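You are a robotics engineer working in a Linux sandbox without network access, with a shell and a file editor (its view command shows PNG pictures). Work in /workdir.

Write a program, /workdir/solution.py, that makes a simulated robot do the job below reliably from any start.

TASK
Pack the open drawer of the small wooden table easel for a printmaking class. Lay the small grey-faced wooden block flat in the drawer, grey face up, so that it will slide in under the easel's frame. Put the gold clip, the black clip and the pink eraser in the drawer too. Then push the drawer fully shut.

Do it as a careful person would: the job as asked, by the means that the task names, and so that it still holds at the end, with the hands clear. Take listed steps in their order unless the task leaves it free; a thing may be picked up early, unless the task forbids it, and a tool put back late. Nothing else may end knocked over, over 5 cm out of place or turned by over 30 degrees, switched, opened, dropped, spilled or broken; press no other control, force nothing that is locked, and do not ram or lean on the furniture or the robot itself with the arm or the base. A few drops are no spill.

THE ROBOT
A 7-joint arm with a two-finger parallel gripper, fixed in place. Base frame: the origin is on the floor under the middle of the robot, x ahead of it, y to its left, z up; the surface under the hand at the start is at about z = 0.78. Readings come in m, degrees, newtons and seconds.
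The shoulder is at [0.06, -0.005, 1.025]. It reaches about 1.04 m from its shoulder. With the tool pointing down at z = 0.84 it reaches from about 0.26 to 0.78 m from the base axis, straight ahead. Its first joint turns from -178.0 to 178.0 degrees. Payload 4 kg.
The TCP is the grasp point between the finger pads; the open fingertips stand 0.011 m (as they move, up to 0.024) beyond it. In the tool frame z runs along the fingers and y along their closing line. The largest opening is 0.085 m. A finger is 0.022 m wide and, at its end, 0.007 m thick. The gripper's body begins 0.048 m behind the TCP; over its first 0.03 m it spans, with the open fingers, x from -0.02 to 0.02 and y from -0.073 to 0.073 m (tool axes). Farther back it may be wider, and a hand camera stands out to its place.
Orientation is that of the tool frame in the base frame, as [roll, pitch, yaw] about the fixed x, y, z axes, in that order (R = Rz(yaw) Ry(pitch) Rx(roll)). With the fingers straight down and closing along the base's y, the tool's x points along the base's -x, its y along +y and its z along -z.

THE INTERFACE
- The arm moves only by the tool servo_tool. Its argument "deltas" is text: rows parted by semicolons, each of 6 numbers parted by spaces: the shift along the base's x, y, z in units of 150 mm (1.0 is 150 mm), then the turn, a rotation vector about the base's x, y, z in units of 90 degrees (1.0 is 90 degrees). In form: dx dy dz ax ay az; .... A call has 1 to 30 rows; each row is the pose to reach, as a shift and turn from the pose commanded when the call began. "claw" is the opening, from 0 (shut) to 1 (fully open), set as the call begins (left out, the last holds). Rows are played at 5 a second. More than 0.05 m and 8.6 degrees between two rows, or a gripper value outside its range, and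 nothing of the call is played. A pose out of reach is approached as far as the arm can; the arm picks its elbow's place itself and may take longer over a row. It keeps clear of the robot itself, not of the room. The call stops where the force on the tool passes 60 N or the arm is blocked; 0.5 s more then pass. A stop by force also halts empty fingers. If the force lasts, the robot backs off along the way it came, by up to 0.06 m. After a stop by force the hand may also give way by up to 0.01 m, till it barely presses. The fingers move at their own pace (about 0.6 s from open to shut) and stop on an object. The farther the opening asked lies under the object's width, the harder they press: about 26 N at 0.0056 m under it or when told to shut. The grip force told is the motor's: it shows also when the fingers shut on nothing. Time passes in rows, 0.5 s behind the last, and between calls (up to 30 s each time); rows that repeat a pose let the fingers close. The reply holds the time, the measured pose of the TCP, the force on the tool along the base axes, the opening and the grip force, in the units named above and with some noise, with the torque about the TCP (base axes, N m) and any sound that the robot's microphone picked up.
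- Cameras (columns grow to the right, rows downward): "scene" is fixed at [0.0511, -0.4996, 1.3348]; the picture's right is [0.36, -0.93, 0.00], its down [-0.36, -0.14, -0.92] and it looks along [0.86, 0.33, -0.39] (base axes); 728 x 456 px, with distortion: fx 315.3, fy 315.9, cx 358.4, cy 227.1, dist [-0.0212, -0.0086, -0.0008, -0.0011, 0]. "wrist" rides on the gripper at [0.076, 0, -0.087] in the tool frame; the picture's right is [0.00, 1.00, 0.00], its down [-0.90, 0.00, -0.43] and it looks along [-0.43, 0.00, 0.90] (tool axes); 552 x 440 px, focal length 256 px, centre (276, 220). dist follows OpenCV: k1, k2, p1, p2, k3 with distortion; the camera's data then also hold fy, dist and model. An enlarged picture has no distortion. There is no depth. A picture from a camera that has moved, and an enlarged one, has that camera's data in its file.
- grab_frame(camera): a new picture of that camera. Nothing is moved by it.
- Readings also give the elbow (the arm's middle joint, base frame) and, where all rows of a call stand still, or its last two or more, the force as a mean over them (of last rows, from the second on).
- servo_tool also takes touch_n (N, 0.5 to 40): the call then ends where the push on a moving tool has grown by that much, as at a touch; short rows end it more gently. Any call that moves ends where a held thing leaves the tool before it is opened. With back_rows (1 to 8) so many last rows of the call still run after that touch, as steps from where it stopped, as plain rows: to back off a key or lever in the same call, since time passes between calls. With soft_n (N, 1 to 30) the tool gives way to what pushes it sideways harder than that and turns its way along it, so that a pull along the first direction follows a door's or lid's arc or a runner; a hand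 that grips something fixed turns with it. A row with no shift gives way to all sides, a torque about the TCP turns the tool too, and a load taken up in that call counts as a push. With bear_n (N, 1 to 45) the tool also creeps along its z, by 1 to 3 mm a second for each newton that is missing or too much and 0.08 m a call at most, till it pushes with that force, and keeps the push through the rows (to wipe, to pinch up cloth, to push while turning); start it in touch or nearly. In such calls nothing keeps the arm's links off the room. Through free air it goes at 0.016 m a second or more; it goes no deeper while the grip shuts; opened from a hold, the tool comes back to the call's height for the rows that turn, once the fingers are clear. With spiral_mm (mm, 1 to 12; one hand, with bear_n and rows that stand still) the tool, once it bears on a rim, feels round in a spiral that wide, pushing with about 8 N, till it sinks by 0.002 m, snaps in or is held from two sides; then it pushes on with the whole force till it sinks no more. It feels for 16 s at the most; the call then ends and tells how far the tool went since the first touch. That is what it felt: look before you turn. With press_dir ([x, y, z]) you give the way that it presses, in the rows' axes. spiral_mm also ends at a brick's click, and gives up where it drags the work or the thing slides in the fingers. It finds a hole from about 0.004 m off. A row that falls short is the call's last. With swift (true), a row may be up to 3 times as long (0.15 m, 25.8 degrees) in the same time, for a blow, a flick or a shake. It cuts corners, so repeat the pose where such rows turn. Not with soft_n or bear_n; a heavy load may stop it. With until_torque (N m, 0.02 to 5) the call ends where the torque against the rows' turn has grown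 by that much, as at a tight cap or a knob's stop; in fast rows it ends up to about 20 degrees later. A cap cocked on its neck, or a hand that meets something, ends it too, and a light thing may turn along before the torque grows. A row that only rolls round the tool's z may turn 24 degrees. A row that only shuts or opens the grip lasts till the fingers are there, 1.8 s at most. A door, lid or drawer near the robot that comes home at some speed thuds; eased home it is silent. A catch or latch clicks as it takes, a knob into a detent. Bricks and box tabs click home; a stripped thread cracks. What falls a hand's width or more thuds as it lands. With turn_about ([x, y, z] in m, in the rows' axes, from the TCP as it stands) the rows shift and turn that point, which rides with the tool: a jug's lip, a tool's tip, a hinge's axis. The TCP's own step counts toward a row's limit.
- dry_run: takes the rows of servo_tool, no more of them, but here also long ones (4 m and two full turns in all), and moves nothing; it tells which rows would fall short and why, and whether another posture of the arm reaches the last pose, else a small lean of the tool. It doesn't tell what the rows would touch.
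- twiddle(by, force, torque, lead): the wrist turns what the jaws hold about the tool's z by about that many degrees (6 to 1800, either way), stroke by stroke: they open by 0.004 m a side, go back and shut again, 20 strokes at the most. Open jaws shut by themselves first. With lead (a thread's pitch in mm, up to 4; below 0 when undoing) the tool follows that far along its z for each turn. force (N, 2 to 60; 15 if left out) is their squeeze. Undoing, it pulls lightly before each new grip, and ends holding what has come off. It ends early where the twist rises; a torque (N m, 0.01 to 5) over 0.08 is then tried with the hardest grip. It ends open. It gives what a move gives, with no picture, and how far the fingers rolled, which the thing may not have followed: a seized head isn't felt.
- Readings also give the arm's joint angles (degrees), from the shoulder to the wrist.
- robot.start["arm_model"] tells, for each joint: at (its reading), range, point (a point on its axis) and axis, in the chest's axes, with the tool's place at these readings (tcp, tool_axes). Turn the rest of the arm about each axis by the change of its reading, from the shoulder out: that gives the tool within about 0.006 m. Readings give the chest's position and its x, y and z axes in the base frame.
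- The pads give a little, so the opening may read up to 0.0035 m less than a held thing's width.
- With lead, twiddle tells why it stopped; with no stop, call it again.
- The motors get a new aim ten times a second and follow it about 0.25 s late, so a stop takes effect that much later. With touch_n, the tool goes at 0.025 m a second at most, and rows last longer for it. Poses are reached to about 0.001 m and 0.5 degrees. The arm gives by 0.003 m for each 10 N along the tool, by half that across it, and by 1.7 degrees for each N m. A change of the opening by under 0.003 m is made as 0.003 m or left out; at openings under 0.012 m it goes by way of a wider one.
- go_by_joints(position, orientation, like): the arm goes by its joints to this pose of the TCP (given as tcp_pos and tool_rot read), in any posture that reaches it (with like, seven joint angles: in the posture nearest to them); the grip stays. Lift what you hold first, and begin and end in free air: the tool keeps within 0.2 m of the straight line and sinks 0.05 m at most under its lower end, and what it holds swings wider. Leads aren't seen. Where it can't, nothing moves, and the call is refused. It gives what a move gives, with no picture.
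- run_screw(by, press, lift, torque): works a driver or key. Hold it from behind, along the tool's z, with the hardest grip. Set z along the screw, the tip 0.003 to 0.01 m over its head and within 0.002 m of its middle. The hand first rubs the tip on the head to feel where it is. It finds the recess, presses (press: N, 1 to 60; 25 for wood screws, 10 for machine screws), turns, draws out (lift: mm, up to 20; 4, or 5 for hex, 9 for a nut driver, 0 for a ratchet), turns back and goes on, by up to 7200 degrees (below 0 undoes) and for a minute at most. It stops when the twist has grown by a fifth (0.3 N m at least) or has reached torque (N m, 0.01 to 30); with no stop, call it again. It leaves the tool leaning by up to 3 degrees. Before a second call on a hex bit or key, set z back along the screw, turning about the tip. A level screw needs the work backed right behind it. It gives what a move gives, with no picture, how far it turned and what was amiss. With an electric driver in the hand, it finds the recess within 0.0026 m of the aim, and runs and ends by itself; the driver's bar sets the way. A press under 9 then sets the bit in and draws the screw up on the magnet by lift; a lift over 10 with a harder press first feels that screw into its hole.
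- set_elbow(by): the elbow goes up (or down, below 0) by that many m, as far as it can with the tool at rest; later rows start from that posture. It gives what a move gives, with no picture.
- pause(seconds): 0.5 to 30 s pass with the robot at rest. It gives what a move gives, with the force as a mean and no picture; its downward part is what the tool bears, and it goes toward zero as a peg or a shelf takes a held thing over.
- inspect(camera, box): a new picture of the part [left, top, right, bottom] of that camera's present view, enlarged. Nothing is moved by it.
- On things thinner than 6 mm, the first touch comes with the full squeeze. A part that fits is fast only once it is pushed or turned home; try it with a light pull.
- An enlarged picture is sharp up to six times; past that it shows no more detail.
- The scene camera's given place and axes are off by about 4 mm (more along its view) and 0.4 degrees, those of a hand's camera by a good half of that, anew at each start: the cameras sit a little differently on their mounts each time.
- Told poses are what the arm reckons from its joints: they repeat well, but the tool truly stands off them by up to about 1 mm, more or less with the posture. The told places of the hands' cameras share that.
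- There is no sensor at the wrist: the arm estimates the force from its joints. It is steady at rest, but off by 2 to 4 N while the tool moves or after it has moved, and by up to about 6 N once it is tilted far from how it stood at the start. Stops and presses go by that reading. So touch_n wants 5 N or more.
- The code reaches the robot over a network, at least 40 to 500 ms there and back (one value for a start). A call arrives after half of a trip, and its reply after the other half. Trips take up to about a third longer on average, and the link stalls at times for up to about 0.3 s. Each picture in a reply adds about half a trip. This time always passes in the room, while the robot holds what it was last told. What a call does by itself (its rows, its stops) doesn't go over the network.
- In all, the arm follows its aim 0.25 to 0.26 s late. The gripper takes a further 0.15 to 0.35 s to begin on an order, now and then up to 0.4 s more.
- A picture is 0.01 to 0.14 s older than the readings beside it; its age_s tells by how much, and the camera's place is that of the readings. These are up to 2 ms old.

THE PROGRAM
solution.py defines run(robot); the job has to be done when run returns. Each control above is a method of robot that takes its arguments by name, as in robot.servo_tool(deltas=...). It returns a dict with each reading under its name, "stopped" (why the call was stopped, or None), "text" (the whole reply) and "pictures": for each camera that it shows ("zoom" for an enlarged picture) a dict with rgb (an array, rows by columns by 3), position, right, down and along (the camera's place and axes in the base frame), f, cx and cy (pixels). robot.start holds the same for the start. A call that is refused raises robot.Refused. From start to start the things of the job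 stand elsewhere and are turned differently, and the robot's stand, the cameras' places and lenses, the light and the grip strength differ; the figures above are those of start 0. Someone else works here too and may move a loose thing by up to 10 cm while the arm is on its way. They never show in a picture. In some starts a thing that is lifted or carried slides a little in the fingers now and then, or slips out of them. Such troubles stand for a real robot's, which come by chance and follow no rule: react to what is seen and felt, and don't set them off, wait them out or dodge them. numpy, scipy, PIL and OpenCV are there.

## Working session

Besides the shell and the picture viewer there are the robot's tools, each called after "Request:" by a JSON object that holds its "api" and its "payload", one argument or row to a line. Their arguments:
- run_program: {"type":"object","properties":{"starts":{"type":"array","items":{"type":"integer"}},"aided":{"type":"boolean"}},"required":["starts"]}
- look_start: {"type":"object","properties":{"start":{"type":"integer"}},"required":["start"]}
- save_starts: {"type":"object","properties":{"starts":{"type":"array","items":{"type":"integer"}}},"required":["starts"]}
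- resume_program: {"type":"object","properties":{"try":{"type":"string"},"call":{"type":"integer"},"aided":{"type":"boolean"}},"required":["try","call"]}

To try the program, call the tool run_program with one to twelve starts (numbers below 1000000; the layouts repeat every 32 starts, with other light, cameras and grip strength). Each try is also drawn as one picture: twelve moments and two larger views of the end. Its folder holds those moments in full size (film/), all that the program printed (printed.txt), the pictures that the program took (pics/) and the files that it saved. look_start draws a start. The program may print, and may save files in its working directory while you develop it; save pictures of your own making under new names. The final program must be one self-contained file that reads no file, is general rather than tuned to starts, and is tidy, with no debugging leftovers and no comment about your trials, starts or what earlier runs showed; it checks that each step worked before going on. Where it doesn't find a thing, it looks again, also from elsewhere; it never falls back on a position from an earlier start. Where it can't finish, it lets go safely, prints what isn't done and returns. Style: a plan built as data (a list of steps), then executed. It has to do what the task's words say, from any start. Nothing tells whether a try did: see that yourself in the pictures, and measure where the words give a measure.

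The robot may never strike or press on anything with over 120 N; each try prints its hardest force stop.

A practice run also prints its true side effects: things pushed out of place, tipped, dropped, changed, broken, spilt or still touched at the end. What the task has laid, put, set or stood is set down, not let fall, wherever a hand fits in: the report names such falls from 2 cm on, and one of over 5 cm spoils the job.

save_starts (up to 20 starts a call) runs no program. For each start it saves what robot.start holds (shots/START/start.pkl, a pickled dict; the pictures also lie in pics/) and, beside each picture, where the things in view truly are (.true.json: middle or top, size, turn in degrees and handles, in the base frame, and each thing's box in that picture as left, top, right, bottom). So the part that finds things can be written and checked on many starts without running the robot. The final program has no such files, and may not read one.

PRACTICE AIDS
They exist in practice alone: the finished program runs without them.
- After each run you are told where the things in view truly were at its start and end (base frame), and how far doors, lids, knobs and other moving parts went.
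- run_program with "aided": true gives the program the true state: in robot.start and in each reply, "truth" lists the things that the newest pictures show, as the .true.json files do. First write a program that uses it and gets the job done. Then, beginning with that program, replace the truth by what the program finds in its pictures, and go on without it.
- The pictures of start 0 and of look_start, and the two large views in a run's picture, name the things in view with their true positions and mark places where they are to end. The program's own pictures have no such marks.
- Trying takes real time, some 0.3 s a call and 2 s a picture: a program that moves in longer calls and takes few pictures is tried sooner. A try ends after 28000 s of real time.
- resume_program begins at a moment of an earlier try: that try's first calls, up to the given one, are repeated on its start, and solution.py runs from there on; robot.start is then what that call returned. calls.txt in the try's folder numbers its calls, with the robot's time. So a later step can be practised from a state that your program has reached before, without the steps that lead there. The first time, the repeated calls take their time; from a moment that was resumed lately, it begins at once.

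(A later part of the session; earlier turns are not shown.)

```bash
cd /workdir && sed -n 1,420p solution.py
```

```text
"""Pack the table easel's drawer (block, gold clip, black clip, eraser) and push it shut.

Things are found with the hand camera: colour proposes places, and the edges of a small 3-D
model, fitted to the picture, give the pose. Poses are 4x4 matrices, lengths are in metres.
The drawer's frame has its origin on the table under the middle of the drawer's front,
x into the drawer, y to the left and z up.
"""
from dataclasses import dataclass
from itertools import product
from typing import Callable

import cv2
import numpy as np
from scipy.optimize import linprog
from scipy.spatial.transform import Rotation

TABLE_Z = 0.78


# ---------------------------------------------------------------- poses

def pose(x=0.0, y=0.0, z=0.0, roll=0.0, pitch=0.0, yaw=0.0):
    return poses(np.array([[x, y, z, roll, pitch, yaw]], float))[0]


def poses(rows):
    """Matrices for rows of x, y, z, roll, pitch, yaw (degrees)."""
    out = np.tile(np.eye(4), (len(rows), 1, 1))
    out[:, :3, :3] = Rotation.from_euler("xyz", rows[:, 3:], degrees=True).as_matrix()
    out[:, :3, 3] = rows[:, :3]
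    return out


def inverse(frame):
    return np.linalg.inv(frame)


def apply(frame, points):
    return np.asarray(points, float) @ frame[:3, :3].T + frame[:3, 3]


def heading(frame):
    return np.degrees(np.arctan2(frame[1, 0], frame[0, 0]))


def slope(frame):
    """How far the frame's z axis is off the vertical, in degrees."""
    return np.degrees(np.arccos(np.clip(frame[2, 2], -1, 1)))


def wrap(angle):
    return (angle + 180.0) % 360.0 - 180.0


def shifted(frame, x=0.0, y=0.0, z=0.0):
    return pose(x, y, z) @ frame


def difference(start, end):
    """The shift and the rotation vector (degrees) that lead from one pose to another."""
    turn = Rotation.from_matrix(end[:3, :3] @ start[:3, :3].T).as_rotvec(degrees=True)
    return end[:3, 3] - start[:3, 3], turn


def is_near(start, end, distance, angle):
    shift, turn = difference(start, end)
    return np.linalg.norm(shift) < distance and np.linalg.norm(turn) < angle


# ---------------------------------------------------------------- models

class Shape:
    """A rigid thing made of boxes, with points sampled along their edges."""

    def __init__(self, boxes, spacing, period=180):
        self.boxes, self.period = boxes, period  # the period is the turn after which it looks the same
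        points, tangents = [], []
        for frame, half in boxes:
            for axis, signs in product(range(3), product((-1, 1), repeat=2)):
                count = int(round(2 * half[axis] / spacing))
                edge = np.tile(np.insert(signs, axis, 0) * half, (count, 1))
                edge[:, axis] = ((np.arange(count) + 0.5) * 2 / max(count, 1) - 1) * half[axis]
                points.append(apply(frame, edge))
                tangents.append(np.tile(frame[:3, axis], (count, 1)))
        self.points, self.tangents = np.vstack(points), np.vstack(tangents)
        signs = np.array(list(product((-1, 1), repeat=3)))
        self.corners = np.array([apply(frame, signs * half) for frame, half in boxes])
        spread = np.array(list(product((-0.85, -0.3, 0.3, 0.85), (-0.85, 0, 0.85), (1,))))
        self.skin = np.vstack([apply(frame, spread * half) for frame, half in boxes])
        self.sole = self.points[np.abs(self.points[:, 2]) < 1e-6]

    def bounds(self, frame):
        """The lowest and the highest x, y, z of the shape at this pose."""
        corners = apply(frame, self.corners.reshape(-1, 3))
        return corners.min(0), corners.max(0)

    def distance(self, points):
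        """The signed distance of each point from the shape."""
        nearest = np.full(points.shape[:-1], np.inf)
        for frame, half in self.boxes:
            beyond = np.abs(apply(inverse(frame), points)) - half
            outside = np.linalg.norm(np.maximum(beyond, 0), axis=-1)
            nearest = np.minimum(nearest, outside + np.minimum(beyond.max(-1), 0))
        return nearest

    def tops(self, frame, points):
        """The height of the shape at this pose over each point, or of the table where it isn't."""
        heights = np.full(len(points), TABLE_Z)
        for (box_frame, half), corners in zip(self.boxes, self.corners):
            top = apply(frame, corners)[:, 2].max()
            local = apply(inverse(frame @ box_frame), np.c_[points[:, :2], np.full(len(points), top)])
            over = (np.abs(local[:, :2]) < half[:2]).all(1)
            heights[over] = np.maximum(heights[over], top)
        return heights

    def rest_on(self, supports, x, y, yaw, shrink=1.0):
        """The pose that the shape takes when let down here onto the table and the supports."""
        sole = self.sole * shrink
        under = apply(pose(x, y, yaw=yaw), sole)
        heights = ground_under(under, supports)
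        if np.ptp(heights) < 1e-4:
            return pose(x, y, heights.max(), yaw=yaw)
        # Of all planes that clear the supports, the thing lies on the one lowest under its middle.
        plane = linprog([0, 0, 1], -np.c_[sole[:, :2], np.ones(len(sole))], -heights, bounds=(None, None)).x
        pitch, roll = np.degrees(np.arctan(plane[:2]))
        return pose(x, y, plane[2], roll, -pitch, yaw)

    def hides(self, points, eye):
        """Which points lie behind or inside the boxes, as seen from the eye."""
        hidden = np.zeros(len(points), bool)
        for frame, half in self.boxes:
            start = apply(inverse(frame), points)
            way = apply(inverse(frame), eye) - start + 1e-9
            core = half - 0.0002
            near, far = np.sort([(-core - start) / way, (core - start) / way], axis=0)
            hidden |= np.maximum(near.max(1), 0) < np.minimum(far.min(1), 1)
        return hidden


def ground_under(points, supports):
    """The height of the table, or of the supports on it, at each point."""
    heights = np.full(len(points), TABLE_Z)
    for shape, frame in supports:
        heights = np.maximum(heights, shape.tops(frame, points))
    return heights


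def clearance(points, obstacles):
    """The least distance from the obstacles for each set of points (last axes: point, xyz)."""
    return np.min([shape.distance(apply(inverse(frame), points)).min(-1)
                   for shape, frame in obstacles], axis=0)


def box(xs, ys, zs, frame=np.eye(4)):
    spans = np.array([xs, ys, zs], float)
    return frame @ pose(*spans.mean(1)), np.abs(spans[:, 1] - spans[:, 0]) / 2


def both_sides(xs, ys, zs):
    return [box(xs, ys, zs), box(xs, (-ys[0], -ys[1]), zs)]


def tip_reach(opening):
    """How far the fingertips stand beyond the TCP; the fingers swing forward as they shut."""
    return np.sqrt(0.0575 ** 2 - (opening / 2 - 0.0057) ** 2) - 0.033


def hand_mask(opening):
    """The parts of the hand that the hand camera sees, a little oversize, in the tool frame."""
    gap, tip = opening / 2, tip_reach(opening)
    return Shape(both_sides((-0.013, 0.013), (gap - 0.002, gap + 0.013), (tip - 0.045, tip + 0.001))
                 + both_sides((-0.021, 0.021), (gap - 0.005, gap + 0.04), (-0.06, tip - 0.036))
                 + both_sides((-0.021, 0.021), (gap * 0.65 - 0.005, 0.08), (-0.07, -0.043))
                 + [box((-0.03, 0.03), (-0.05, 0.05), (-0.075, -0.062))], 1.0)


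def hand_body(opening):
    """The fingers, the palm and what stands out from the wrist, in the tool frame."""
    gap, tip = opening / 2, tip_reach(opening)
    return Shape(both_sides((-0.011, 0.011), (gap, gap + 0.0075), (tip - 0.018, tip))
                 + both_sides((-0.011, 0.011), (gap, gap + 0.014), (tip - 0.036, tip - 0.018))
                 + both_sides((-0.018, 0.018), (gap, gap + 0.021), (tip - 0.046, tip - 0.038))
                 + both_sides((-0.013, 0.013), (gap, gap + 0.031), (tip - 0.06, tip - 0.047))
                 + [box((-0.02, 0.02), (-0.07, 0.07), (-0.09, -0.055)),
                    box((-0.057, -0.035), (-0.02, 0.02), (-0.112, -0.076)),
                    box((0.06, 0.098), (-0.014, 0.014), (-0.11, -0.08)),
                    box((-0.045, 0.075), (-0.045, 0.045), (-0.2, -0.135))], 0.008)


PADS = Shape(both_sides((-0.011, 0.011), (0.0427, 0.0492), (-0.0258, 0.0085)), 0.0015)

# Loose things have their origin under their middle. A clip's jaws point along its x.
BLOCK = Shape([box((-0.05, 0.05), (-0.0375, 0.0375), (0, 0.019)),
               box((-0.0435, 0.0435), (-0.0315, 0.0315), (0.01, 0.019))], 0.004)
ERASER = Shape([box((-0.025, 0.025), (-0.011, 0.011), (0, 0.0125))], 0.002)
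ERASER_ON_EDGE = Shape([box((-0.025, 0.025), (-0.00625, 0.00625), (0, 0.022))], 0.002)
UPPER_PLATE = pose(x=0.026, z=0.0022, pitch=21.0)
CLIP = Shape([box((0.003, 0.026), (-0.026, 0.026), (0, 0.0014)),
              box((-0.026, 0.003), (-0.0118, 0.0118), (0, 0.0014)),
              box((-0.023, 0), (-0.026, 0.026), (-0.0007, 0.0007), UPPER_PLATE),
              box((-0.052, -0.023), (-0.0118, 0.0118), (-0.0007, 0.0007), UPPER_PLATE)], 0.0025, 360)
# Stands in for a thing that has come to rest in some other way, such as on end.
LUMP = Shape([box((-0.013, 0.013), (-0.013, 0.013), (0, 0.045))], 0.004)

# The drawer's front is a low lip between two tall cheeks.
FRONT_THICK, NOTCH_HALF, INNER_HALF, INNER_BACK = 0.008, 0.075, 0.1165, 0.169
FLOOR_H, LIP_H, WALL_H, CHEEK_H, ROOF_H = 0.011, 0.0235, 0.052, 0.056, 0.063
FRONT_BOXES = (both_sides((0, FRONT_THICK), (NOTCH_HALF, 0.125), (0.007, CHEEK_H))
               + [box((0, FRONT_THICK), (-NOTCH_HALF, NOTCH_HALF), (0.007, LIP_H))])
DRAWER_FRONT = Shape(FRONT_BOXES, 0.005)
DRAWER = Shape(FRONT_BOXES
               + both_sides((FRONT_THICK, 0.11), (INNER_HALF, 0.1245), (FLOOR_H, WALL_H)), 0.007)
DRAWER_FLOOR = Shape([box((FRONT_THICK, INNER_BACK), (-INNER_HALF, INNER_HALF), (0, FLOOR_H))], 1.0)
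# The easel's parts have their origin where the drawer's origin is when the drawer is shut.
CASE = Shape([box((0.0097, 0.2), (-0.18, 0.18), (ROOF_H, 0.068))]
             + both_sides((0.0097, 0.2), (0.126, 0.18), (0, ROOF_H)), 0.007)
# The canvas ledge over the drawer, and the crowded back of the table on both sides of the easel.
KEEP_OUT = Shape([box((-0.012, 0.1), (-0.19, 0.19), (0.128, 0.3))]
                 + both_sides((-0.1, 0.2), (0.165, 0.8), (0.05, 0.3)), 1.0)


@dataclass(frozen=True, eq=False)
class Grip:
    """A way to hold a thing, with the place in the drawer that suits it."""
    shape: Shape
    frame: np.ndarray  # middle of the fingertips in the thing's frame; the jaws close along y
    width: float
    opening: float
    spot: tuple  # x, y of the fingertips in the drawer's frame
    cost: float = 0.0


@dataclass(frozen=True, eq=False)
class Thing:
    """A loose thing. Colours are (lightness, yellowness, redness) relative to the table top."""
    name: str
    shapes: tuple  # one for each way it can lie
    size: float
    cue: Callable  # the brighter in this mix of the colours, the more like the thing
    colour_fits: Callable
    grips: tuple


def is_wood(light, yellow, red):
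    glare = light + 0.35 * (yellow + red) > -0.05
    return (glare | (light > -1.5) & (yellow + red > -0.13)) & (np.abs(yellow - red) < 0.2) | (light > 0.2)


def clip_grips(side):
    """By the sides of the handles."""
    return tuple(Grip(CLIP, pose(x=-0.014, z=0.009, yaw=yaw), 0.0236, opening, (0.066, side * 0.071), cost)
                 for yaw in (0, 180) for opening, cost in ((0.055, 0), (0.036, 1.5)))


def eraser_grips(shape, breadth):
    """By the ends, off the middle where something stands close behind it, or else by the sides."""
    ends = [Grip(shape, pose(z=0.007, yaw=yaw) @ pose(x=x), 0.05, opening, (0.028, 0.0), cost)
            for yaw in (90, -90) for x, opening, cost in ((0, 0.075, 0), (0, 0.061, 1.5), (-0.008, 0.065, 3))]
    sides = [Grip(shape, pose(z=0.007, yaw=yaw), breadth, breadth + 0.023, (0.035, 0.0), 4)
             for yaw in (0, 180)]
    return tuple(ends + sides)


# The block goes deep into the middle, a clip on each side of it, the eraser across in front of it.
WOOD_BLOCK = Thing(
    "block", (BLOCK,), 0.1,
    lambda light, yellow, red: np.clip(-light, 0, 0.7) - 2 * np.clip(yellow + red, -0.2, 0.3),
    lambda light, yellow, red: (light > -1.3) & (light + yellow < -0.1) & (yellow + red < 0.08),
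    tuple(Grip(BLOCK, pose(yaw=yaw) @ pose(x=x, z=0.007), 0.075, 0.085, (0.096 + x, 0.0), cost)
          for yaw in (0, 180) for x, cost in ((-0.018, 0), (-0.032, 3))))
GOLD_CLIP = Thing(
    "gold clip", (CLIP,), 0.052,
    lambda light, yellow, red: np.clip(yellow - red, -0.2, 0.5),
    lambda light, yellow, red: yellow - red > np.where(light > -0.2, 0.1, 0.18),
    clip_grips(1))
BLACK_CLIP = Thing(
    "black clip", (CLIP,), 0.052,
    lambda light, yellow, red: np.clip(-light, 0, 2) - np.clip(yellow, 0, 1),
    lambda light, yellow, red: (light < -0.8) & (yellow < 0.15) | (light < 0) & (yellow + red < -0.35),
    clip_grips(-1))
PINK_ERASER = Thing(
    "eraser", (ERASER, ERASER_ON_EDGE), 0.04,
    lambda light, yellow, red: np.clip(red - yellow, -0.1, 0.5) * (light > -0.9),
    lambda light, yellow, red: (light > -0.9) & (yellow < 0) & (red - yellow > 0.26),
    eraser_grips(ERASER, 0.022) + eraser_grips(ERASER_ON_EDGE, 0.0125))
THINGS = (WOOD_BLOCK, GOLD_CLIP, BLACK_CLIP, PINK_ERASER)


# ---------------------------------------------------------------- seeing

LIKELY, SURE = 0.24, 0.3  # scores of sightings; a sure one needs no second opinion


@dataclass
class Sighting:
    shape: Shape
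    frame: np.ndarray
    score: float


def best_of(sightings):
    return max(filter(None, sightings), key=lambda sighting: sighting.score, default=None)


def is_likely(sighting):
    return sighting is not None and sighting.score >= LIKELY


def ground_grid(xs, ys, z, step):
    grid = np.meshgrid(np.arange(*xs, step), np.arange(*ys, step), [z], indexing="ij")
    return np.concatenate(grid, axis=2)


class View:
    """One picture of the hand camera, with the tool's pose and opening at that time."""

    def __init__(self, picture, tool, opening, mount_error=np.zeros(3)):
        self.rgb = np.ascontiguousarray(picture["rgb"][..., :3])
        self.tool = tool
        self.eye = np.array(picture["position"]) + tool[:3, :3] @ mount_error
        self.axes = np.array([picture["right"], picture["down"], picture["along"]])
        self.focal = picture["f"]
        self.centre = np.array([picture["cx"], picture["cy"]]) - 0.5
        self.lab = cv2.cvtColor(self.rgb.astype(np.float32) / 255, cv2.COLOR_RGB2Lab)
        self.clear = np.ones(self.rgb.shape[:2], np.float32)
        if opening is not None:
            self.clear[self.outline(hand_mask(opening), tool)] = 0
        self.tensors, self.likeness = {}, {}
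        red, green, blue = np.moveaxis(np.log(self.rgb.astype(np.float32) + 8), 2, 0)
        self.colours = np.dstack([(red + green + blue) / 3, green - blue, red - green])
        table = self.project(ground_grid((0.3, 0.75), (-0.6, 0.8), TABLE_Z, 0.01))
        in_sight = self.sample(self.clear, table) > 0.99
        if in_sight.any():
            self.colours -= np.median(self.sample(self.colours, table)[in_sight], axis=0)

    def project(self, points):
        local = (points - self.eye) @ self.axes.T
        return self.centre + self.focal * local[..., :2] / np.maximum(local[..., 2:], 0.005)

    def outline(self, shape, frame):
        """The pixels that the shape covers at this pose."""
        mask = np.zeros(self.rgb.shape[:2], np.uint8)
        for corners in shape.corners:
            pixels = np.round(self.project(apply(frame, corners))).astype(np.int32)
            cv2.fillConvexPoly(mask, cv2.convexHull(pixels), 1)
        return mask > 0

    @staticmethod
    def sample(image, pixels):
        pixels = pixels.astype(np.float32)
        return cv2.remap(image, pixels[..., 0], pixels[..., 1], cv2.INTER_LINEAR)

    def tensor(self, blur):
        """Products of the colour gradients (xx, xy, yy), scaled to the height of a step."""
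        blur = float(np.clip(2 ** round(np.log2(blur)), 1, 8))
        if blur not in self.tensors:
            smooth = cv2.GaussianBlur(self.lab * np.float32([1, 1.5, 1.5]), (0, 0), blur)
            gy, gx = (np.gradient(smooth, axis=axis) * 2.5 * blur for axis in (0, 1))
            products = np.dstack([(gx * gx).sum(2), (gx * gy).sum(2), (gy * gy).sum(2)])
            self.tensors[blur] = (products * self.clear[..., None]).astype(np.float32)
        return self.tensors[blur]

    def edges_in_sight(self, shape, frame, screens=()):
        """The shape's edge points and tangents that nothing hides, and their share in view."""
        eye = apply(inverse(frame), self.eye)
        facing = ~shape.hides(shape.points, eye)
        world = apply(frame, shape.points)
        seen = facing & (self.sample(self.clear, self.project(world)[None])[0] > 0.99)
        for screen, at in screens:
            seen &= ~screen.hides(apply(inverse(at), world), apply(inverse(at), self.eye))
        return shape.points[seen], shape.tangents[seen], seen.sum() / max(facing.sum(), 1)

    def edge_scores(self, points, tangents, frames, blur):
        """For each pose, how well picture edges run along the model's edges (0 to 1)."""
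        turns = frames[:, :3, :3].transpose(0, 2, 1)
        world = points @ turns + frames[:, None, :3, 3]
        pixels = self.project(world)
        along = self.project(world + 0.001 * tangents @ turns) - pixels
        tx, ty = np.moveaxis(along, 2, 0) / (np.linalg.norm(along, axis=2) + 1e-9)
        xx, xy, yy = np.moveaxis(self.sample(self.tensor(blur), pixels), 2, 0)
        across = np.maximum(xx * ty * ty - 2 * xy * tx * ty + yy * tx * tx, 0)
        step = np.maximum(np.sqrt(across) - 2 * np.sqrt(np.maximum(xx + yy - across, 0)), 0)
        return (step / (step + 10)).mean(1)

    def colour_scores(self, thing, shape, frames):
        """For each pose, how much of the shape's top has the thing's colour (0.3 to 1.3)."""
        if thing not in self.likeness:
            fits = np.where(self.clear, thing.colour_fits(*np.moveaxis(self.colours, 2, 0)), 0.5)
            self.likeness[thing] = cv2.GaussianBlur(fits.astype(np.float32), (0, 0), 2)
        skin = shape.skin @ frames[:, :3, :3].transpose(0, 2, 1) + frames[:, None, :3, 3]
        return 0.3 + self.sample(self.likeness[thing], self.project(skin)).mean(1)

    def fit(self, shape, frame, spans, step=0.002, screens=(), thing=None, about=np.eye(4)):
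        """Search round a pose, coarse to fine, for the best match of edges and the thing's colour.

        spans gives the search range for x, y, z, roll, pitch and yaw in the frame `about`,
        which rides with the shape. Returns the pose, the score of its edges and the share in view.
        """
        spans = np.array(spans, float)
        radius = np.sqrt(shape.points.var(0).sum())
        unit = np.repeat([1, np.degrees(1 / radius)], 3)
        pixels_per_m = self.focal / np.linalg.norm(apply(frame, shape.points.mean(0)) - self.eye)
        counts = np.ceil(spans / (step * unit))
        while True:
            points, tangents, share = self.edges_in_sight(shape, frame, screens)
            if len(points) < 12:
                return frame, 0.0, 0.0
            grid = product(*(np.arange(-n, n + 1) for n in counts))
            frames = frame @ about @ poses(np.array(list(grid)) * step * unit) @ inverse(about)
            scores = self.edge_scores(points, tangents, frames, 0.6 * step * pixels_per_m)
            coarse = thing is not None and step > 0.0015
            best = np.argmax(scores * self.colour_scores(thing, shape, frames) ** 2 if coarse else scores)
            frame = frames[best]
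            if step < 0.0003:
                return frame, float(scores[best]), share
            step /= 2
            counts = (spans > 0) * (2 if (spans > 0).sum() < 5 else 1)

    def stands_out(self, cue, grid, size, count):
        """The points of a grid round which a patch of about this size stands out most in the cue."""
```

View /workdir/runs/020_start74/film.png

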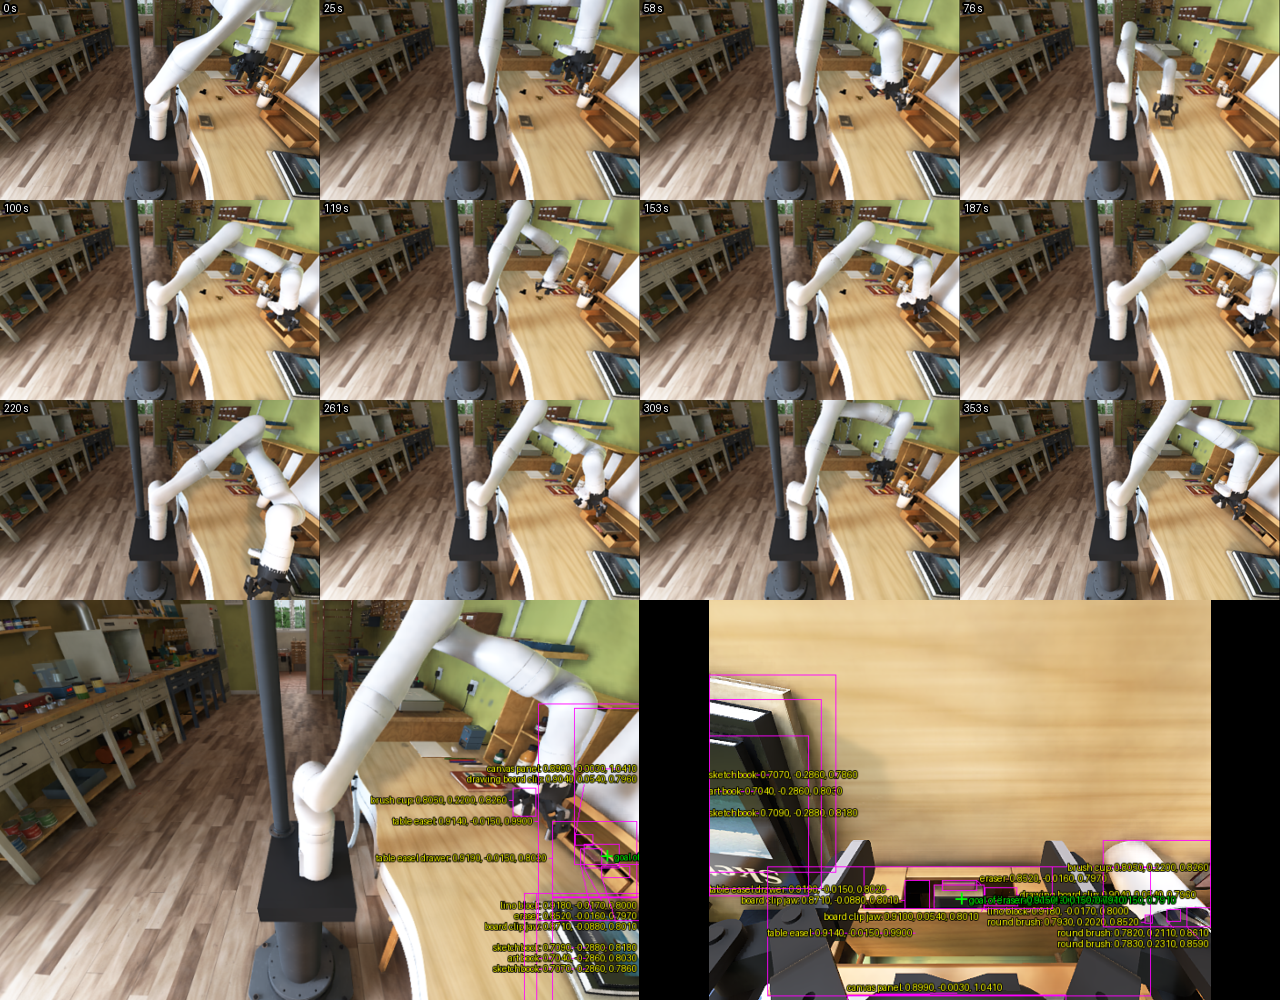

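```bash
cd /workdir && sed -n 420,900p solution.py
```

```text
        """The points of a grid round which a patch of about this size stands out most in the cue."""
        pixels = self.project(grid)
        seen = self.sample(self.clear, pixels) > 0.99
        if not seen.any():
            return []
        values = self.sample(cue(*np.moveaxis(self.colours, 2, 0)).astype(np.float32), pixels)
        values[~seen] = np.median(values[seen])
        cells = size / np.linalg.norm(grid[1, 0] - grid[0, 0])
        window = np.ones((int(1.3 * cells) | 1,) * 2, np.uint8)
        smooth = cv2.GaussianBlur(values, (0, 0), 1)
        patches = cv2.GaussianBlur(cv2.morphologyEx(smooth, cv2.MORPH_TOPHAT, window), (0, 0), cells / 4)
        crests = patches == cv2.dilate(patches, np.ones((int(cells / 2) | 1,) * 2, np.uint8))
        peaks = crests & seen & (patches > 0.25 * patches.max())
        return grid[peaks][np.argsort(-patches[peaks])[:count]]

    def colour_shares(self, thing, shape, frame, screens):
        """How much of the shape has the thing's colour, and how much round it is bare wood."""
        inside = self.outline(shape, frame)
        away = cv2.distanceTransform((~inside).astype(np.uint8), cv2.DIST_L2, 3)
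        away *= np.linalg.norm(frame[:3, 3] - self.eye) / self.focal
        around = (away > 0.003) & (away < 0.012)
        for screen, at in screens:
            if screen not in (DRAWER, CASE):
                around &= ~self.outline(screen, at)
        tests = ((thing.colour_fits, inside), (is_wood, around))
        passed = [test(*self.colours[region & (self.clear > 0)].T) for test, region in tests]
        return [np.count_nonzero(pixels) / max(len(pixels), 1) for pixels in passed]

    def match(self, thing, shape, frame, spans, screens):
        """The thing as seen near this pose, or None if edges or colours speak against it."""
        frame, edges, in_view = self.fit(shape, frame, spans, 0.004, screens, thing)
        if edges < 0.22 or in_view < 0.6:
            return None
        inside, around = self.colour_shares(thing, shape, frame, screens)
        if inside < 0.5 or around < 0.5:
            return None
        return Sighting(shape, frame, edges * inside * around ** 2)

    def follow(self, thing, before, screens):
        """The thing where it was seen before, or None. Being expected there raises its score."""
        shape, spans = before.shape, (0.004, 0.004, 0, 0, 0, 4)
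        if shape is LUMP:
            return None
        seen = self.match(thing, shape, before.frame, spans, screens)
        if seen:
            return Sighting(shape, seen.frame, 1.6 * seen.score)
        # Where glare hides its colour, clear edges make up for it.
        frame, edges, in_view = self.fit(shape, before.frame, spans, 0.004, screens)
        if in_view > 0.6 and edges * (1 + self.colour_shares(thing, shape, frame, screens)[0]) > 0.44:
            return Sighting(shape, frame, edges / 2)
        return None

    def find_lump(self, thing, grid, others):
        """A patch of the thing's colour over the grid that is none of the other things, or None."""
        fits = thing.colour_fits(*np.moveaxis(self.colours, 2, 0)) & (self.clear > 0)
        for other, at in others:
            fits &= ~self.outline(other, at)
        frames = [pose(x, y, TABLE_Z) for x, y, _ in self.stands_out(thing.cue, grid, thing.size, 4)]
        best = best_of(Sighting(LUMP, frame, fits[self.outline(LUMP, frame)].mean()) for frame in frames)
        return best if best and best.score > 0.25 else None

    def find(self, thing, grid, screens=(), supports=()):
        """The best sighting of the thing over the grid, lying flat or leaning on a support, or None."""
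        flat, leaning = [], []
        for point, shape in product(self.stands_out(thing.cue, grid, thing.size, 4), thing.shapes):
            levels = set()
            for shift, yaw in product(np.arange(-3, 4) * 0.008, range(0, shape.period, 30)):
                guess = shape.rest_on(supports, point[0] + shift, point[1], yaw)
                if slope(guess) < 2:
                    levels.add(round(guess[2, 3], 3))
                elif slope(guess) < 50 and self.colour_scores(thing, shape, guess[None])[0] > 0.7:
                    leaning.append(self.match(thing, shape, guess, (0.007, 0.007, 0, 0, 0, 15), screens))
            for level, yaw in product(levels, range(0, shape.period, 90)):
                x, y, _ = point + (self.eye - point) * (level + 0.012 - point[2]) / (self.eye - point)[2]
                guess = pose(x, y, level, yaw=yaw)
                seen = self.match(thing, shape, guess, (0.016, 0.016, 0, 0, 0, 45), screens)
                if seen and is_near(shape.rest_on(supports, *seen.frame[:2, 3], heading(seen.frame), 0.85),
                                    seen.frame, 0.002, 2):
                    flat.append(seen)
        tilted = best_of(leaning)
        if tilted:
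            tilted.frame = self.fit(tilted.shape, tilted.frame, (0.001,) * 3 + (1,) * 3, 0.0015, screens)[0]
        # An unusual way of lying has to fit clearly better than the usual one.
        for seen in flat + leaning:
            if seen and (seen.shape is not thing.shapes[0] or slope(seen.frame) > 2):
                seen.score *= 0.85
        return best_of(flat + [tilted])

    def match_drawer(self, frame, spans, step):
        """The drawer as seen near this pose, or None if edges or colours speak against it."""
        frame, edges, in_view = self.fit(DRAWER, frame, spans, step)
        floor = apply(frame, ground_grid((0.04, 0.1), (-0.1, 0.1), FLOOR_H, 0.005))
        light, yellow, red = np.moveaxis(self.sample(self.colours, self.project(floor)), 2, 0)
        reddish = np.mean(is_wood(light, yellow, red) & (red > 0.08))
        if edges > 0.3 and in_view > 0.6 and reddish > 0.15:
            return Sighting(DRAWER, frame, edges * (1 + reddish))
        return None

    def find_drawer(self):
        """The best sighting of the drawer, which stands out as a patch of redder wood, or None."""
        grid = ground_grid((0.55, 1.05), (-0.5, 0.5), TABLE_Z + FLOOR_H, 0.008)
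        points = self.stands_out(lambda light, yellow, red: np.clip(red, 0, 0.3), grid, 0.2, 4)
        return best_of(self.match_drawer(pose(x - 0.08, y, TABLE_Z), (0.09, 0.07, 0, 0, 0, 8), 0.006)
                       for x, y, _ in points)


# ---------------------------------------------------------------- moving

class Mishap(Exception):
    """Something went wrong that another try may put right."""


class Stuck(Exception):
    """The job cannot be finished."""


def pointing(lean, roll=0.0):
    """The tool pointing down, its tip leaning ahead along x and its camera behind it."""
    return pose(roll=roll) @ pose(pitch=-lean) @ pose(roll=180, yaw=180)


class Arm:
    """Moves the arm and keeps it in a posture that has room in all joints.

    The wrist is flipped, which puts the last joint in the middle of its range at the drawer,
    and the elbow is swung out to the side away from the scene camera's mast.
    """

    def __init__(self, robot):
        self.robot = robot
        self.state = robot.start
        self.aim = self.tool
        self.side = -1 if robot.start["pictures"]["scene"]["position"][1] > 0 else 1
        model, chest = robot.start["arm_model"], np.array(robot.start["chest position"])
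        self.zero, self.limits = np.array(model["at"]), np.array(model["range"])
        self.pivots = np.array(model["point"]) + chest
        self.axes = np.array(model["axis"]) / np.linalg.norm(model["axis"], axis=1, keepdims=True)
        self.zero_tool = pose(*(model["tcp"] + chest))
        self.zero_tool[:3, :3] = Rotation.from_matrix(np.transpose(model["tool_axes"])).as_matrix()

    @property
    def tool(self):
        return pose(*self.state["tcp_pos"], *self.state["tool_rot"])

    @property
    def opening(self):
        return self.state["gripper_width"]

    @property
    def joints(self):
        return np.array(self.state["joint angles"])

    def azimuth(self, frame):
        x, y, _ = frame[:3, 3] - self.pivots[0]
        return np.degrees(np.arctan2(y, x))

    def forward(self, joints):
        """The tool's pose and the joints' pivots and axes at these joint angles."""
        turns = Rotation.from_rotvec(self.axes * (joints - self.zero)[:, None], degrees=True)
        link, pivots, axes = np.eye(4), [], []
        for pivot, axis, turn in zip(self.pivots, self.axes, turns.as_matrix()):
            pivots.append(apply(link, pivot))
            axes.append(link[:3, :3] @ axis)
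            step = np.eye(4)
            step[:3, :3], step[:3, 3] = turn, pivot - turn @ pivot
            link = link @ step
        return link @ self.zero_tool, np.array(pivots), np.array(axes)

    def posture(self, goal):
        """Joint angles that reach the pose with room to spare, or None."""
        wrist = apply(goal @ inverse(self.zero_tool), self.pivots[5])
        if not 0.26 < np.linalg.norm(wrist - self.pivots[1]) < 0.729:
            return None
        azimuth = self.azimuth(pose(*wrist))
        twist = wrap(heading(goal) - 180 - azimuth)
        for swing in (55, 70, 42, 90, 30):
            joints = self.side * np.array([30.0, 0, swing, 0, 130, 0, 30])
            joints += [azimuth, 45, 0, 80, 0, -60, twist]
            for _ in range(40):
                tool, pivots, axes = self.forward(joints)
                shift, turn = difference(tool, goal)
                error = np.r_[shift, 0.3 * np.radians(turn)]
                if np.linalg.norm(error) < 1e-4:
                    break
                jacobian = np.r_[np.cross(axes, tool[:3, 3] - pivots).T, 0.3 * axes.T]
                jacobian[:, 2] = 0
                damped = jacobian @ jacobian.T + 1e-4 * np.eye(6)
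                change = np.degrees(jacobian.T @ np.linalg.solve(damped, error))
                joints = wrap(joints + change * min(1, 15 / np.abs(change).max()))
            room = np.minimum(joints - self.limits[:, 0], self.limits[:, 1] - joints)
            if (np.linalg.norm(error) < 1e-4 and (room > [8, 8, 8, 3, 12, 8, 12]).all()
                    and joints[5] < -15 and joints[4] * self.side > 0):
                return joints
        return None

    def note(self, reply, goal):
        """Take in a reply; tell whether the tool came to the goal without a stop."""
        self.state = reply
        self.aim = self.tool if reply["stopped"] else goal
        return not reply["stopped"] and is_near(self.tool, goal, 0.006, 3)

    def play(self, frames, **options):
        for first in range(0, len(frames), 30):
            batch = frames[first:first + 30]
            moves = (difference(self.aim, frame) for frame in batch)
            rows = (" ".join(f"{n:.5f}" for n in np.r_[shift / 0.15, turn / 90]) for shift, turn in moves)
            if not self.note(self.robot.servo_tool(deltas=";".join(rows), **options), batch[-1]):
                return False
        return True

    def glide(self, *goals, step=0.02, touch=None):
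        """Go straight from goal to goal, at most till a touch; tell whether the tool arrived."""
        frames, start = [], self.aim
        for goal in goals:
            shift, turn = difference(start, goal)
            count = int(max(np.linalg.norm(shift) / step, np.linalg.norm(turn) / 7.5)) + 1
            for share in np.arange(1, count + 1) / count:
                frame = shifted(start, *(shift * share))
                frame[:3, :3] = Rotation.from_rotvec(turn * share, degrees=True).as_matrix() @ start[:3, :3]
                frames.append(frame)
            start = goal
        return self.play(frames + frames[-1:], **({"touch_n": touch} if touch else {}))

    def set_jaws(self, opening):
        self.play([self.aim] * 5, claw=float(np.clip(opening / 0.085, 0, 1)))

    def by_joints(self, goal, joints):
        angles = Rotation.from_matrix(goal[:3, :3]).as_euler("xyz", degrees=True)
        try:
            reply = self.robot.go_by_joints(position=goal[:3, 3].tolist(), orientation=angles.tolist(),
                                            like=joints.tolist())
        except self.robot.Refused:
            return False
        return self.note(reply, goal)

    def swing(self, goal):
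        """Go through free air to the pose, into the preferred posture."""
        joints = self.posture(goal)
        if joints is None:
            raise Mishap("a pose is out of reach")
        if self.by_joints(goal, joints):
            return
        if self.joints[5] > 0:
            # With the wrist straight, it can be turned over while the tool stands still.
            for wrist_turn in (0, self.side * 130):
                straight = np.array([0, -10, self.side * 20, 130, wrist_turn, 0, -wrist_turn], float)
                self.by_joints(self.forward(straight)[0], straight)
        else:
            halfway = (self.joints + joints) / 2
            self.by_joints(shifted(self.forward(halfway)[0], z=0.03), halfway)
        if not (self.by_joints(goal, joints) or self.glide(goal)):
            raise Mishap("the arm did not get to its pose")

    def settle_elbow(self):
        """With the tool at rest, swing the elbow back to where the preferred posture has it."""
        joints = self.posture(self.aim)
        if joints is not None:
            rise = self.forward(joints)[1][3, 2] - self.forward(self.joints)[1][3, 2]
            if abs(rise) > 0.02:
                self.note(self.robot.set_elbow(by=float(rise)), self.aim)


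class Camera:
    """The hand camera. Its mount is checked against the finger pads, whose place is known."""

    def __init__(self, arm):
        self.arm = arm
        self.to_tool = inverse(self.frame_of(arm.robot.start["pictures"]["wrist"])) @ arm.tool
        self.mount_error = np.zeros(3)

    @staticmethod
    def frame_of(picture):
        frame = pose(*picture["position"])
        axes = np.transpose([picture["right"], picture["down"], picture["along"]])
        frame[:3, :3] = Rotation.from_matrix(axes).as_matrix()
        return frame

    def look(self, mask_hand=True):
        picture = self.arm.robot.grab_frame(camera="wrist")["pictures"]["wrist"]
        tool = self.frame_of(picture) @ self.to_tool
        return View(picture, tool, self.arm.opening if mask_hand else None, self.mount_error)

    def calibrate(self):
        view = self.look(mask_hand=False)
        pads, score, _ = view.fit(PADS, view.tool, (0.006, 0.006, 0.008, 0, 0, 0))
        if score > 0.28:
            self.mount_error = self.mount_error - (inverse(view.tool) @ pads)[:3, 3]


# ---------------------------------------------------------------- the job

LEAN = 25.0  # the tool leans this much to reach the drawer and stay clear of the canvas ledge
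PUSH_LEAN = 42.0
CARRY_H = 0.044
TOUCH_N = 8.0
TRIES = 16
LEAST_GAP = 0.105  # the drawer has to stand this far open for packing
SURVEY_POSES = [pose(x, y, z) @ pointing(lean) for x, y, z, lean in (
    (0.48, 0.0, 1.08, 10), (0.44, 0.42, 1.10, 5), (0.34, 0.25, 1.06, -8),
    (0.35, -0.2, 1.06, -8), (0.44, -0.3, 1.10, 5), (0.52, -0.35, 1.00, 5),
    (0.52, 0.15, 1.00, 0), (0.54, 0.45, 1.00, 10), (0.38, 0.55, 1.00, 5))]
DRAWER_VIEWS = [pose(x, y, z) @ pointing(lean) for x, y, z, lean in (  # in the easel's frame
    (-0.09, 0, 0.17, 15), (-0.14, 0.03, 0.13, 28), (-0.08, -0.04, 0.2, 12))]
TABLE_GRID = ground_grid((0.18, 0.78), (-0.7, 0.9), TABLE_Z + 0.012, 0.004)
DRAWER_GRID = ground_grid((-0.09, INNER_BACK), (-0.13, 0.13), 0.025, 0.003)
LIP_GRID = ground_grid((-0.1, 0.06), (-0.09, 0.09), 0.025, 0.003)


@dataclass
class Hold:
    """A thing in the jaws; `frame` is its pose in the tool frame."""
    thing: Thing
    grip: Grip
    frame: np.ndarray
    first_seen: Sighting = None  # how the hand camera saw it at the start, in the tool frame

    @property
    def tips(self):
        return pose(z=tip_reach(self.grip.width))

    @property
    def release_opening(self):
        return min(self.grip.width + 0.006, 0.085)

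    def points(self, tool):
        return apply(tool @ self.frame, self.grip.shape.points)

    def upright(self):
        """The tool's pose that brings the thing level onto z = 0, the fingertips over the origin."""
        up = (pointing(LEAN) @ self.frame)[:3, 2]
        lean = LEAN + np.clip(np.degrees(np.arctan2(up[0], up[2])), -10, 10)
        tool = pointing(lean) @ inverse(self.tips)
        return shifted(tool, z=-min(self.points(tool)[:, 2].min(), -0.011 * np.sin(np.radians(lean))))


class Job:
    def __init__(self, robot):
        self.arm = Arm(robot)
        self.camera = Camera(self.arm)
        self.drawer = self.case = self.hold = None
        self.known = {}  # the latest sighting of each thing that is not in the hand
        self.last_place = {}
        self.failed_grips = []
        self.disproved = {thing: [] for thing in THINGS}  # poses that a closer look did not bear out
        self.drawer_in_doubt = False

    # ----- places

    def local(self, frame):
        return inverse(self.drawer) @ frame

    def gap(self):
        """How far the drawer stands open, as last seen."""
        return self.local(self.case)[0, 3]

    def note_drawer(self, frame):
        """Take in the drawer's new pose; what lies in it has gone along."""
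        for thing in filter(self.is_inside, self.known):
            self.known[thing].frame = frame @ self.local(self.known[thing].frame)
        self.drawer = frame

    def staging(self, height):
        """The tool's pose over the free table in front of the drawer."""
        return self.drawer @ pose(x=-0.2, z=height) @ pointing(LEAN)

    def by_drawer(self, point, margin):
        x, y, _ = apply(inverse(self.drawer), point)
        return x > -margin and abs(y) < INNER_HALF + margin

    def others(self, thing):
        return [(seen.shape, seen.frame) for other, seen in self.known.items() if other is not thing]

    def supports(self, thing):
        return [(DRAWER, self.drawer), (DRAWER_FLOOR, self.drawer)] + self.others(thing)

    def screens(self, thing):
        return [(DRAWER, self.drawer), (CASE, self.case)] + self.others(thing)

    def extent(self, thing):
        """The thing's lowest and highest x, y, z in the drawer's frame."""
        return self.known[thing].shape.bounds(self.local(self.known[thing].frame))

    def is_inside(self, thing):
        """Whether it is in the drawer and fits under the easel. Small things may lean on the lip."""
        low, high = self.extent(thing)
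        if thing is WOOD_BLOCK and (low[0] < 0.004 or slope(self.known[thing].frame) > 2):
            return False
        return low[0] > -0.006 and max(-low[1], high[1]) < INNER_HALF + 0.004 and high[2] < ROOF_H - 0.003

    def lies_well(self, thing):
        """Whether it lies flat on the drawer's floor; the block must leave room in front of it."""
        low, _ = self.extent(thing)
        return (self.is_inside(thing) and slope(self.known[thing].frame) < 2 and low[2] < FLOOR_H + 0.003
                and (thing is not WOOD_BLOCK or low[0] > 0.036))

    def approach(self, tool):
        """Bring the empty hand to a pose; near the easel it comes straight in from the front."""
        if self.by_drawer(tool[:3, 3], 0.1):
            self.arm.swing(shifted(tool, *(self.drawer[:3, 0] * (-0.16 - self.local(tool)[0, 3]))))
            if not self.arm.glide(tool, step=0.03):
                raise Mishap("the hand did not get over the drawer")
        else:
            self.arm.swing(tool)

    def withdraw(self):
        """Lift the empty hand and, if it is near the easel, take it back over the free table."""
        arm = self.arm
        for _ in range(2):  # the first move after a slip may be cut short
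            if arm.aim[2, 3] < TABLE_Z + 0.09:
                arm.glide(self.hover(arm.aim, TABLE_Z + 0.1 - arm.aim[2, 3]))
        if self.drawer is not None and self.by_drawer(arm.aim[:3, 3], 0.15):
            x, _, z = self.local(arm.aim)[:3, 3]
            arm.glide(shifted(arm.aim, *self.drawer[:3, :3] @ [-0.2 - x, 0, max(0.0, 0.14 - z)]), step=0.04)

    def hover(self, tool, height):
        """A pose over the given one, drawn in a little where that keeps it within reach."""
        x, y, _ = tool[:3, 3] - self.arm.pivots[0]
        inward = 0.25 * height * np.clip((np.hypot(x, y) - 0.5) / 0.2, 0, 1) / np.hypot(x, y)
        if self.drawer is not None and self.by_drawer(tool[:3, 3], 0.03):
            inward = 0.0
        return shifted(tool, -x * inward, -y * inward, height)

    # ----- looking

    def get_ready(self):
        self.arm.set_jaws(0.085)
        self.arm.swing(SURVEY_POSES[0])
        self.camera.calibrate()

    def survey(self, things=THINGS):
        """Look over the table till the drawer and these things have been seen beyond doubt."""
        self.arm.set_jaws(0.085)
        found = dict.fromkeys(things)
        for tool in filter(lambda tool: self.arm.posture(tool) is not None, SURVEY_POSES):
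            self.arm.swing(tool)
            view = self.camera.look()
            if self.drawer is None:
                drawer = view.find_drawer()
                self.drawer = drawer and drawer.frame
            for thing in things:
                found[thing] = best_of([found[thing], self.find(view, thing, TABLE_GRID)])
            if self.drawer is not None and all(seen and seen.score > SURE for seen in found.values()):
                break
        if self.drawer is None:
            raise Stuck("the drawer was not found")
        return {thing: seen for thing, seen in found.items() if seen}

    def find(self, view, thing, grid):
        """The thing over the grid, or None. Impossible and twice disproved sightings don't count."""
        if self.case is None:
            return view.find(thing, grid)
        seen = view.find(thing, grid, self.screens(thing), self.supports(thing))
        if seen is None or self.local(seen.frame)[0, 3] > INNER_BACK - 0.01:
            return None
        disproofs = sum(is_near(frame, seen.frame, 0.03, 181) for frame in self.disproved[thing])
        return seen if seen.score > SURE or disproofs < 2 else None

    def find_things(self):
        self.known = self.survey()

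    def view_drawer(self, tool):
        """A picture of the drawer from a pose in the easel's frame; brings its pose up to date."""
        if not self.arm.glide(self.case @ tool, step=0.04):
            raise Mishap("the hand did not get over the drawer")
        view = self.camera.look()
        fits = [view.fit(DRAWER, self.drawer @ pose(x=self.gap() - gap), (0.02, 0.004, 0, 0, 0, 1),
                         screens=[(CASE, self.case)]) for gap in (0.11, 0.08, 0.05, 0.02)]
        frame, score, _ = max(fits, key=lambda fit: fit[1])
        if score > 0.25:
            self.note_drawer(frame)
            self.drawer_in_doubt = False
        return view

    def measure_drawer(self):
        """Measure the drawer and the easel behind it from close by."""
        self.arm.swing(self.staging(0.2))
        for tool in DRAWER_VIEWS:
            self.arm.glide(self.drawer @ pose(x=0.08) @ tool, step=0.04)
            view = self.camera.look()
            drawer = view.match_drawer(self.drawer, (0.03, 0.012, 0, 0, 0, 2), 0.002)
            if drawer:
```

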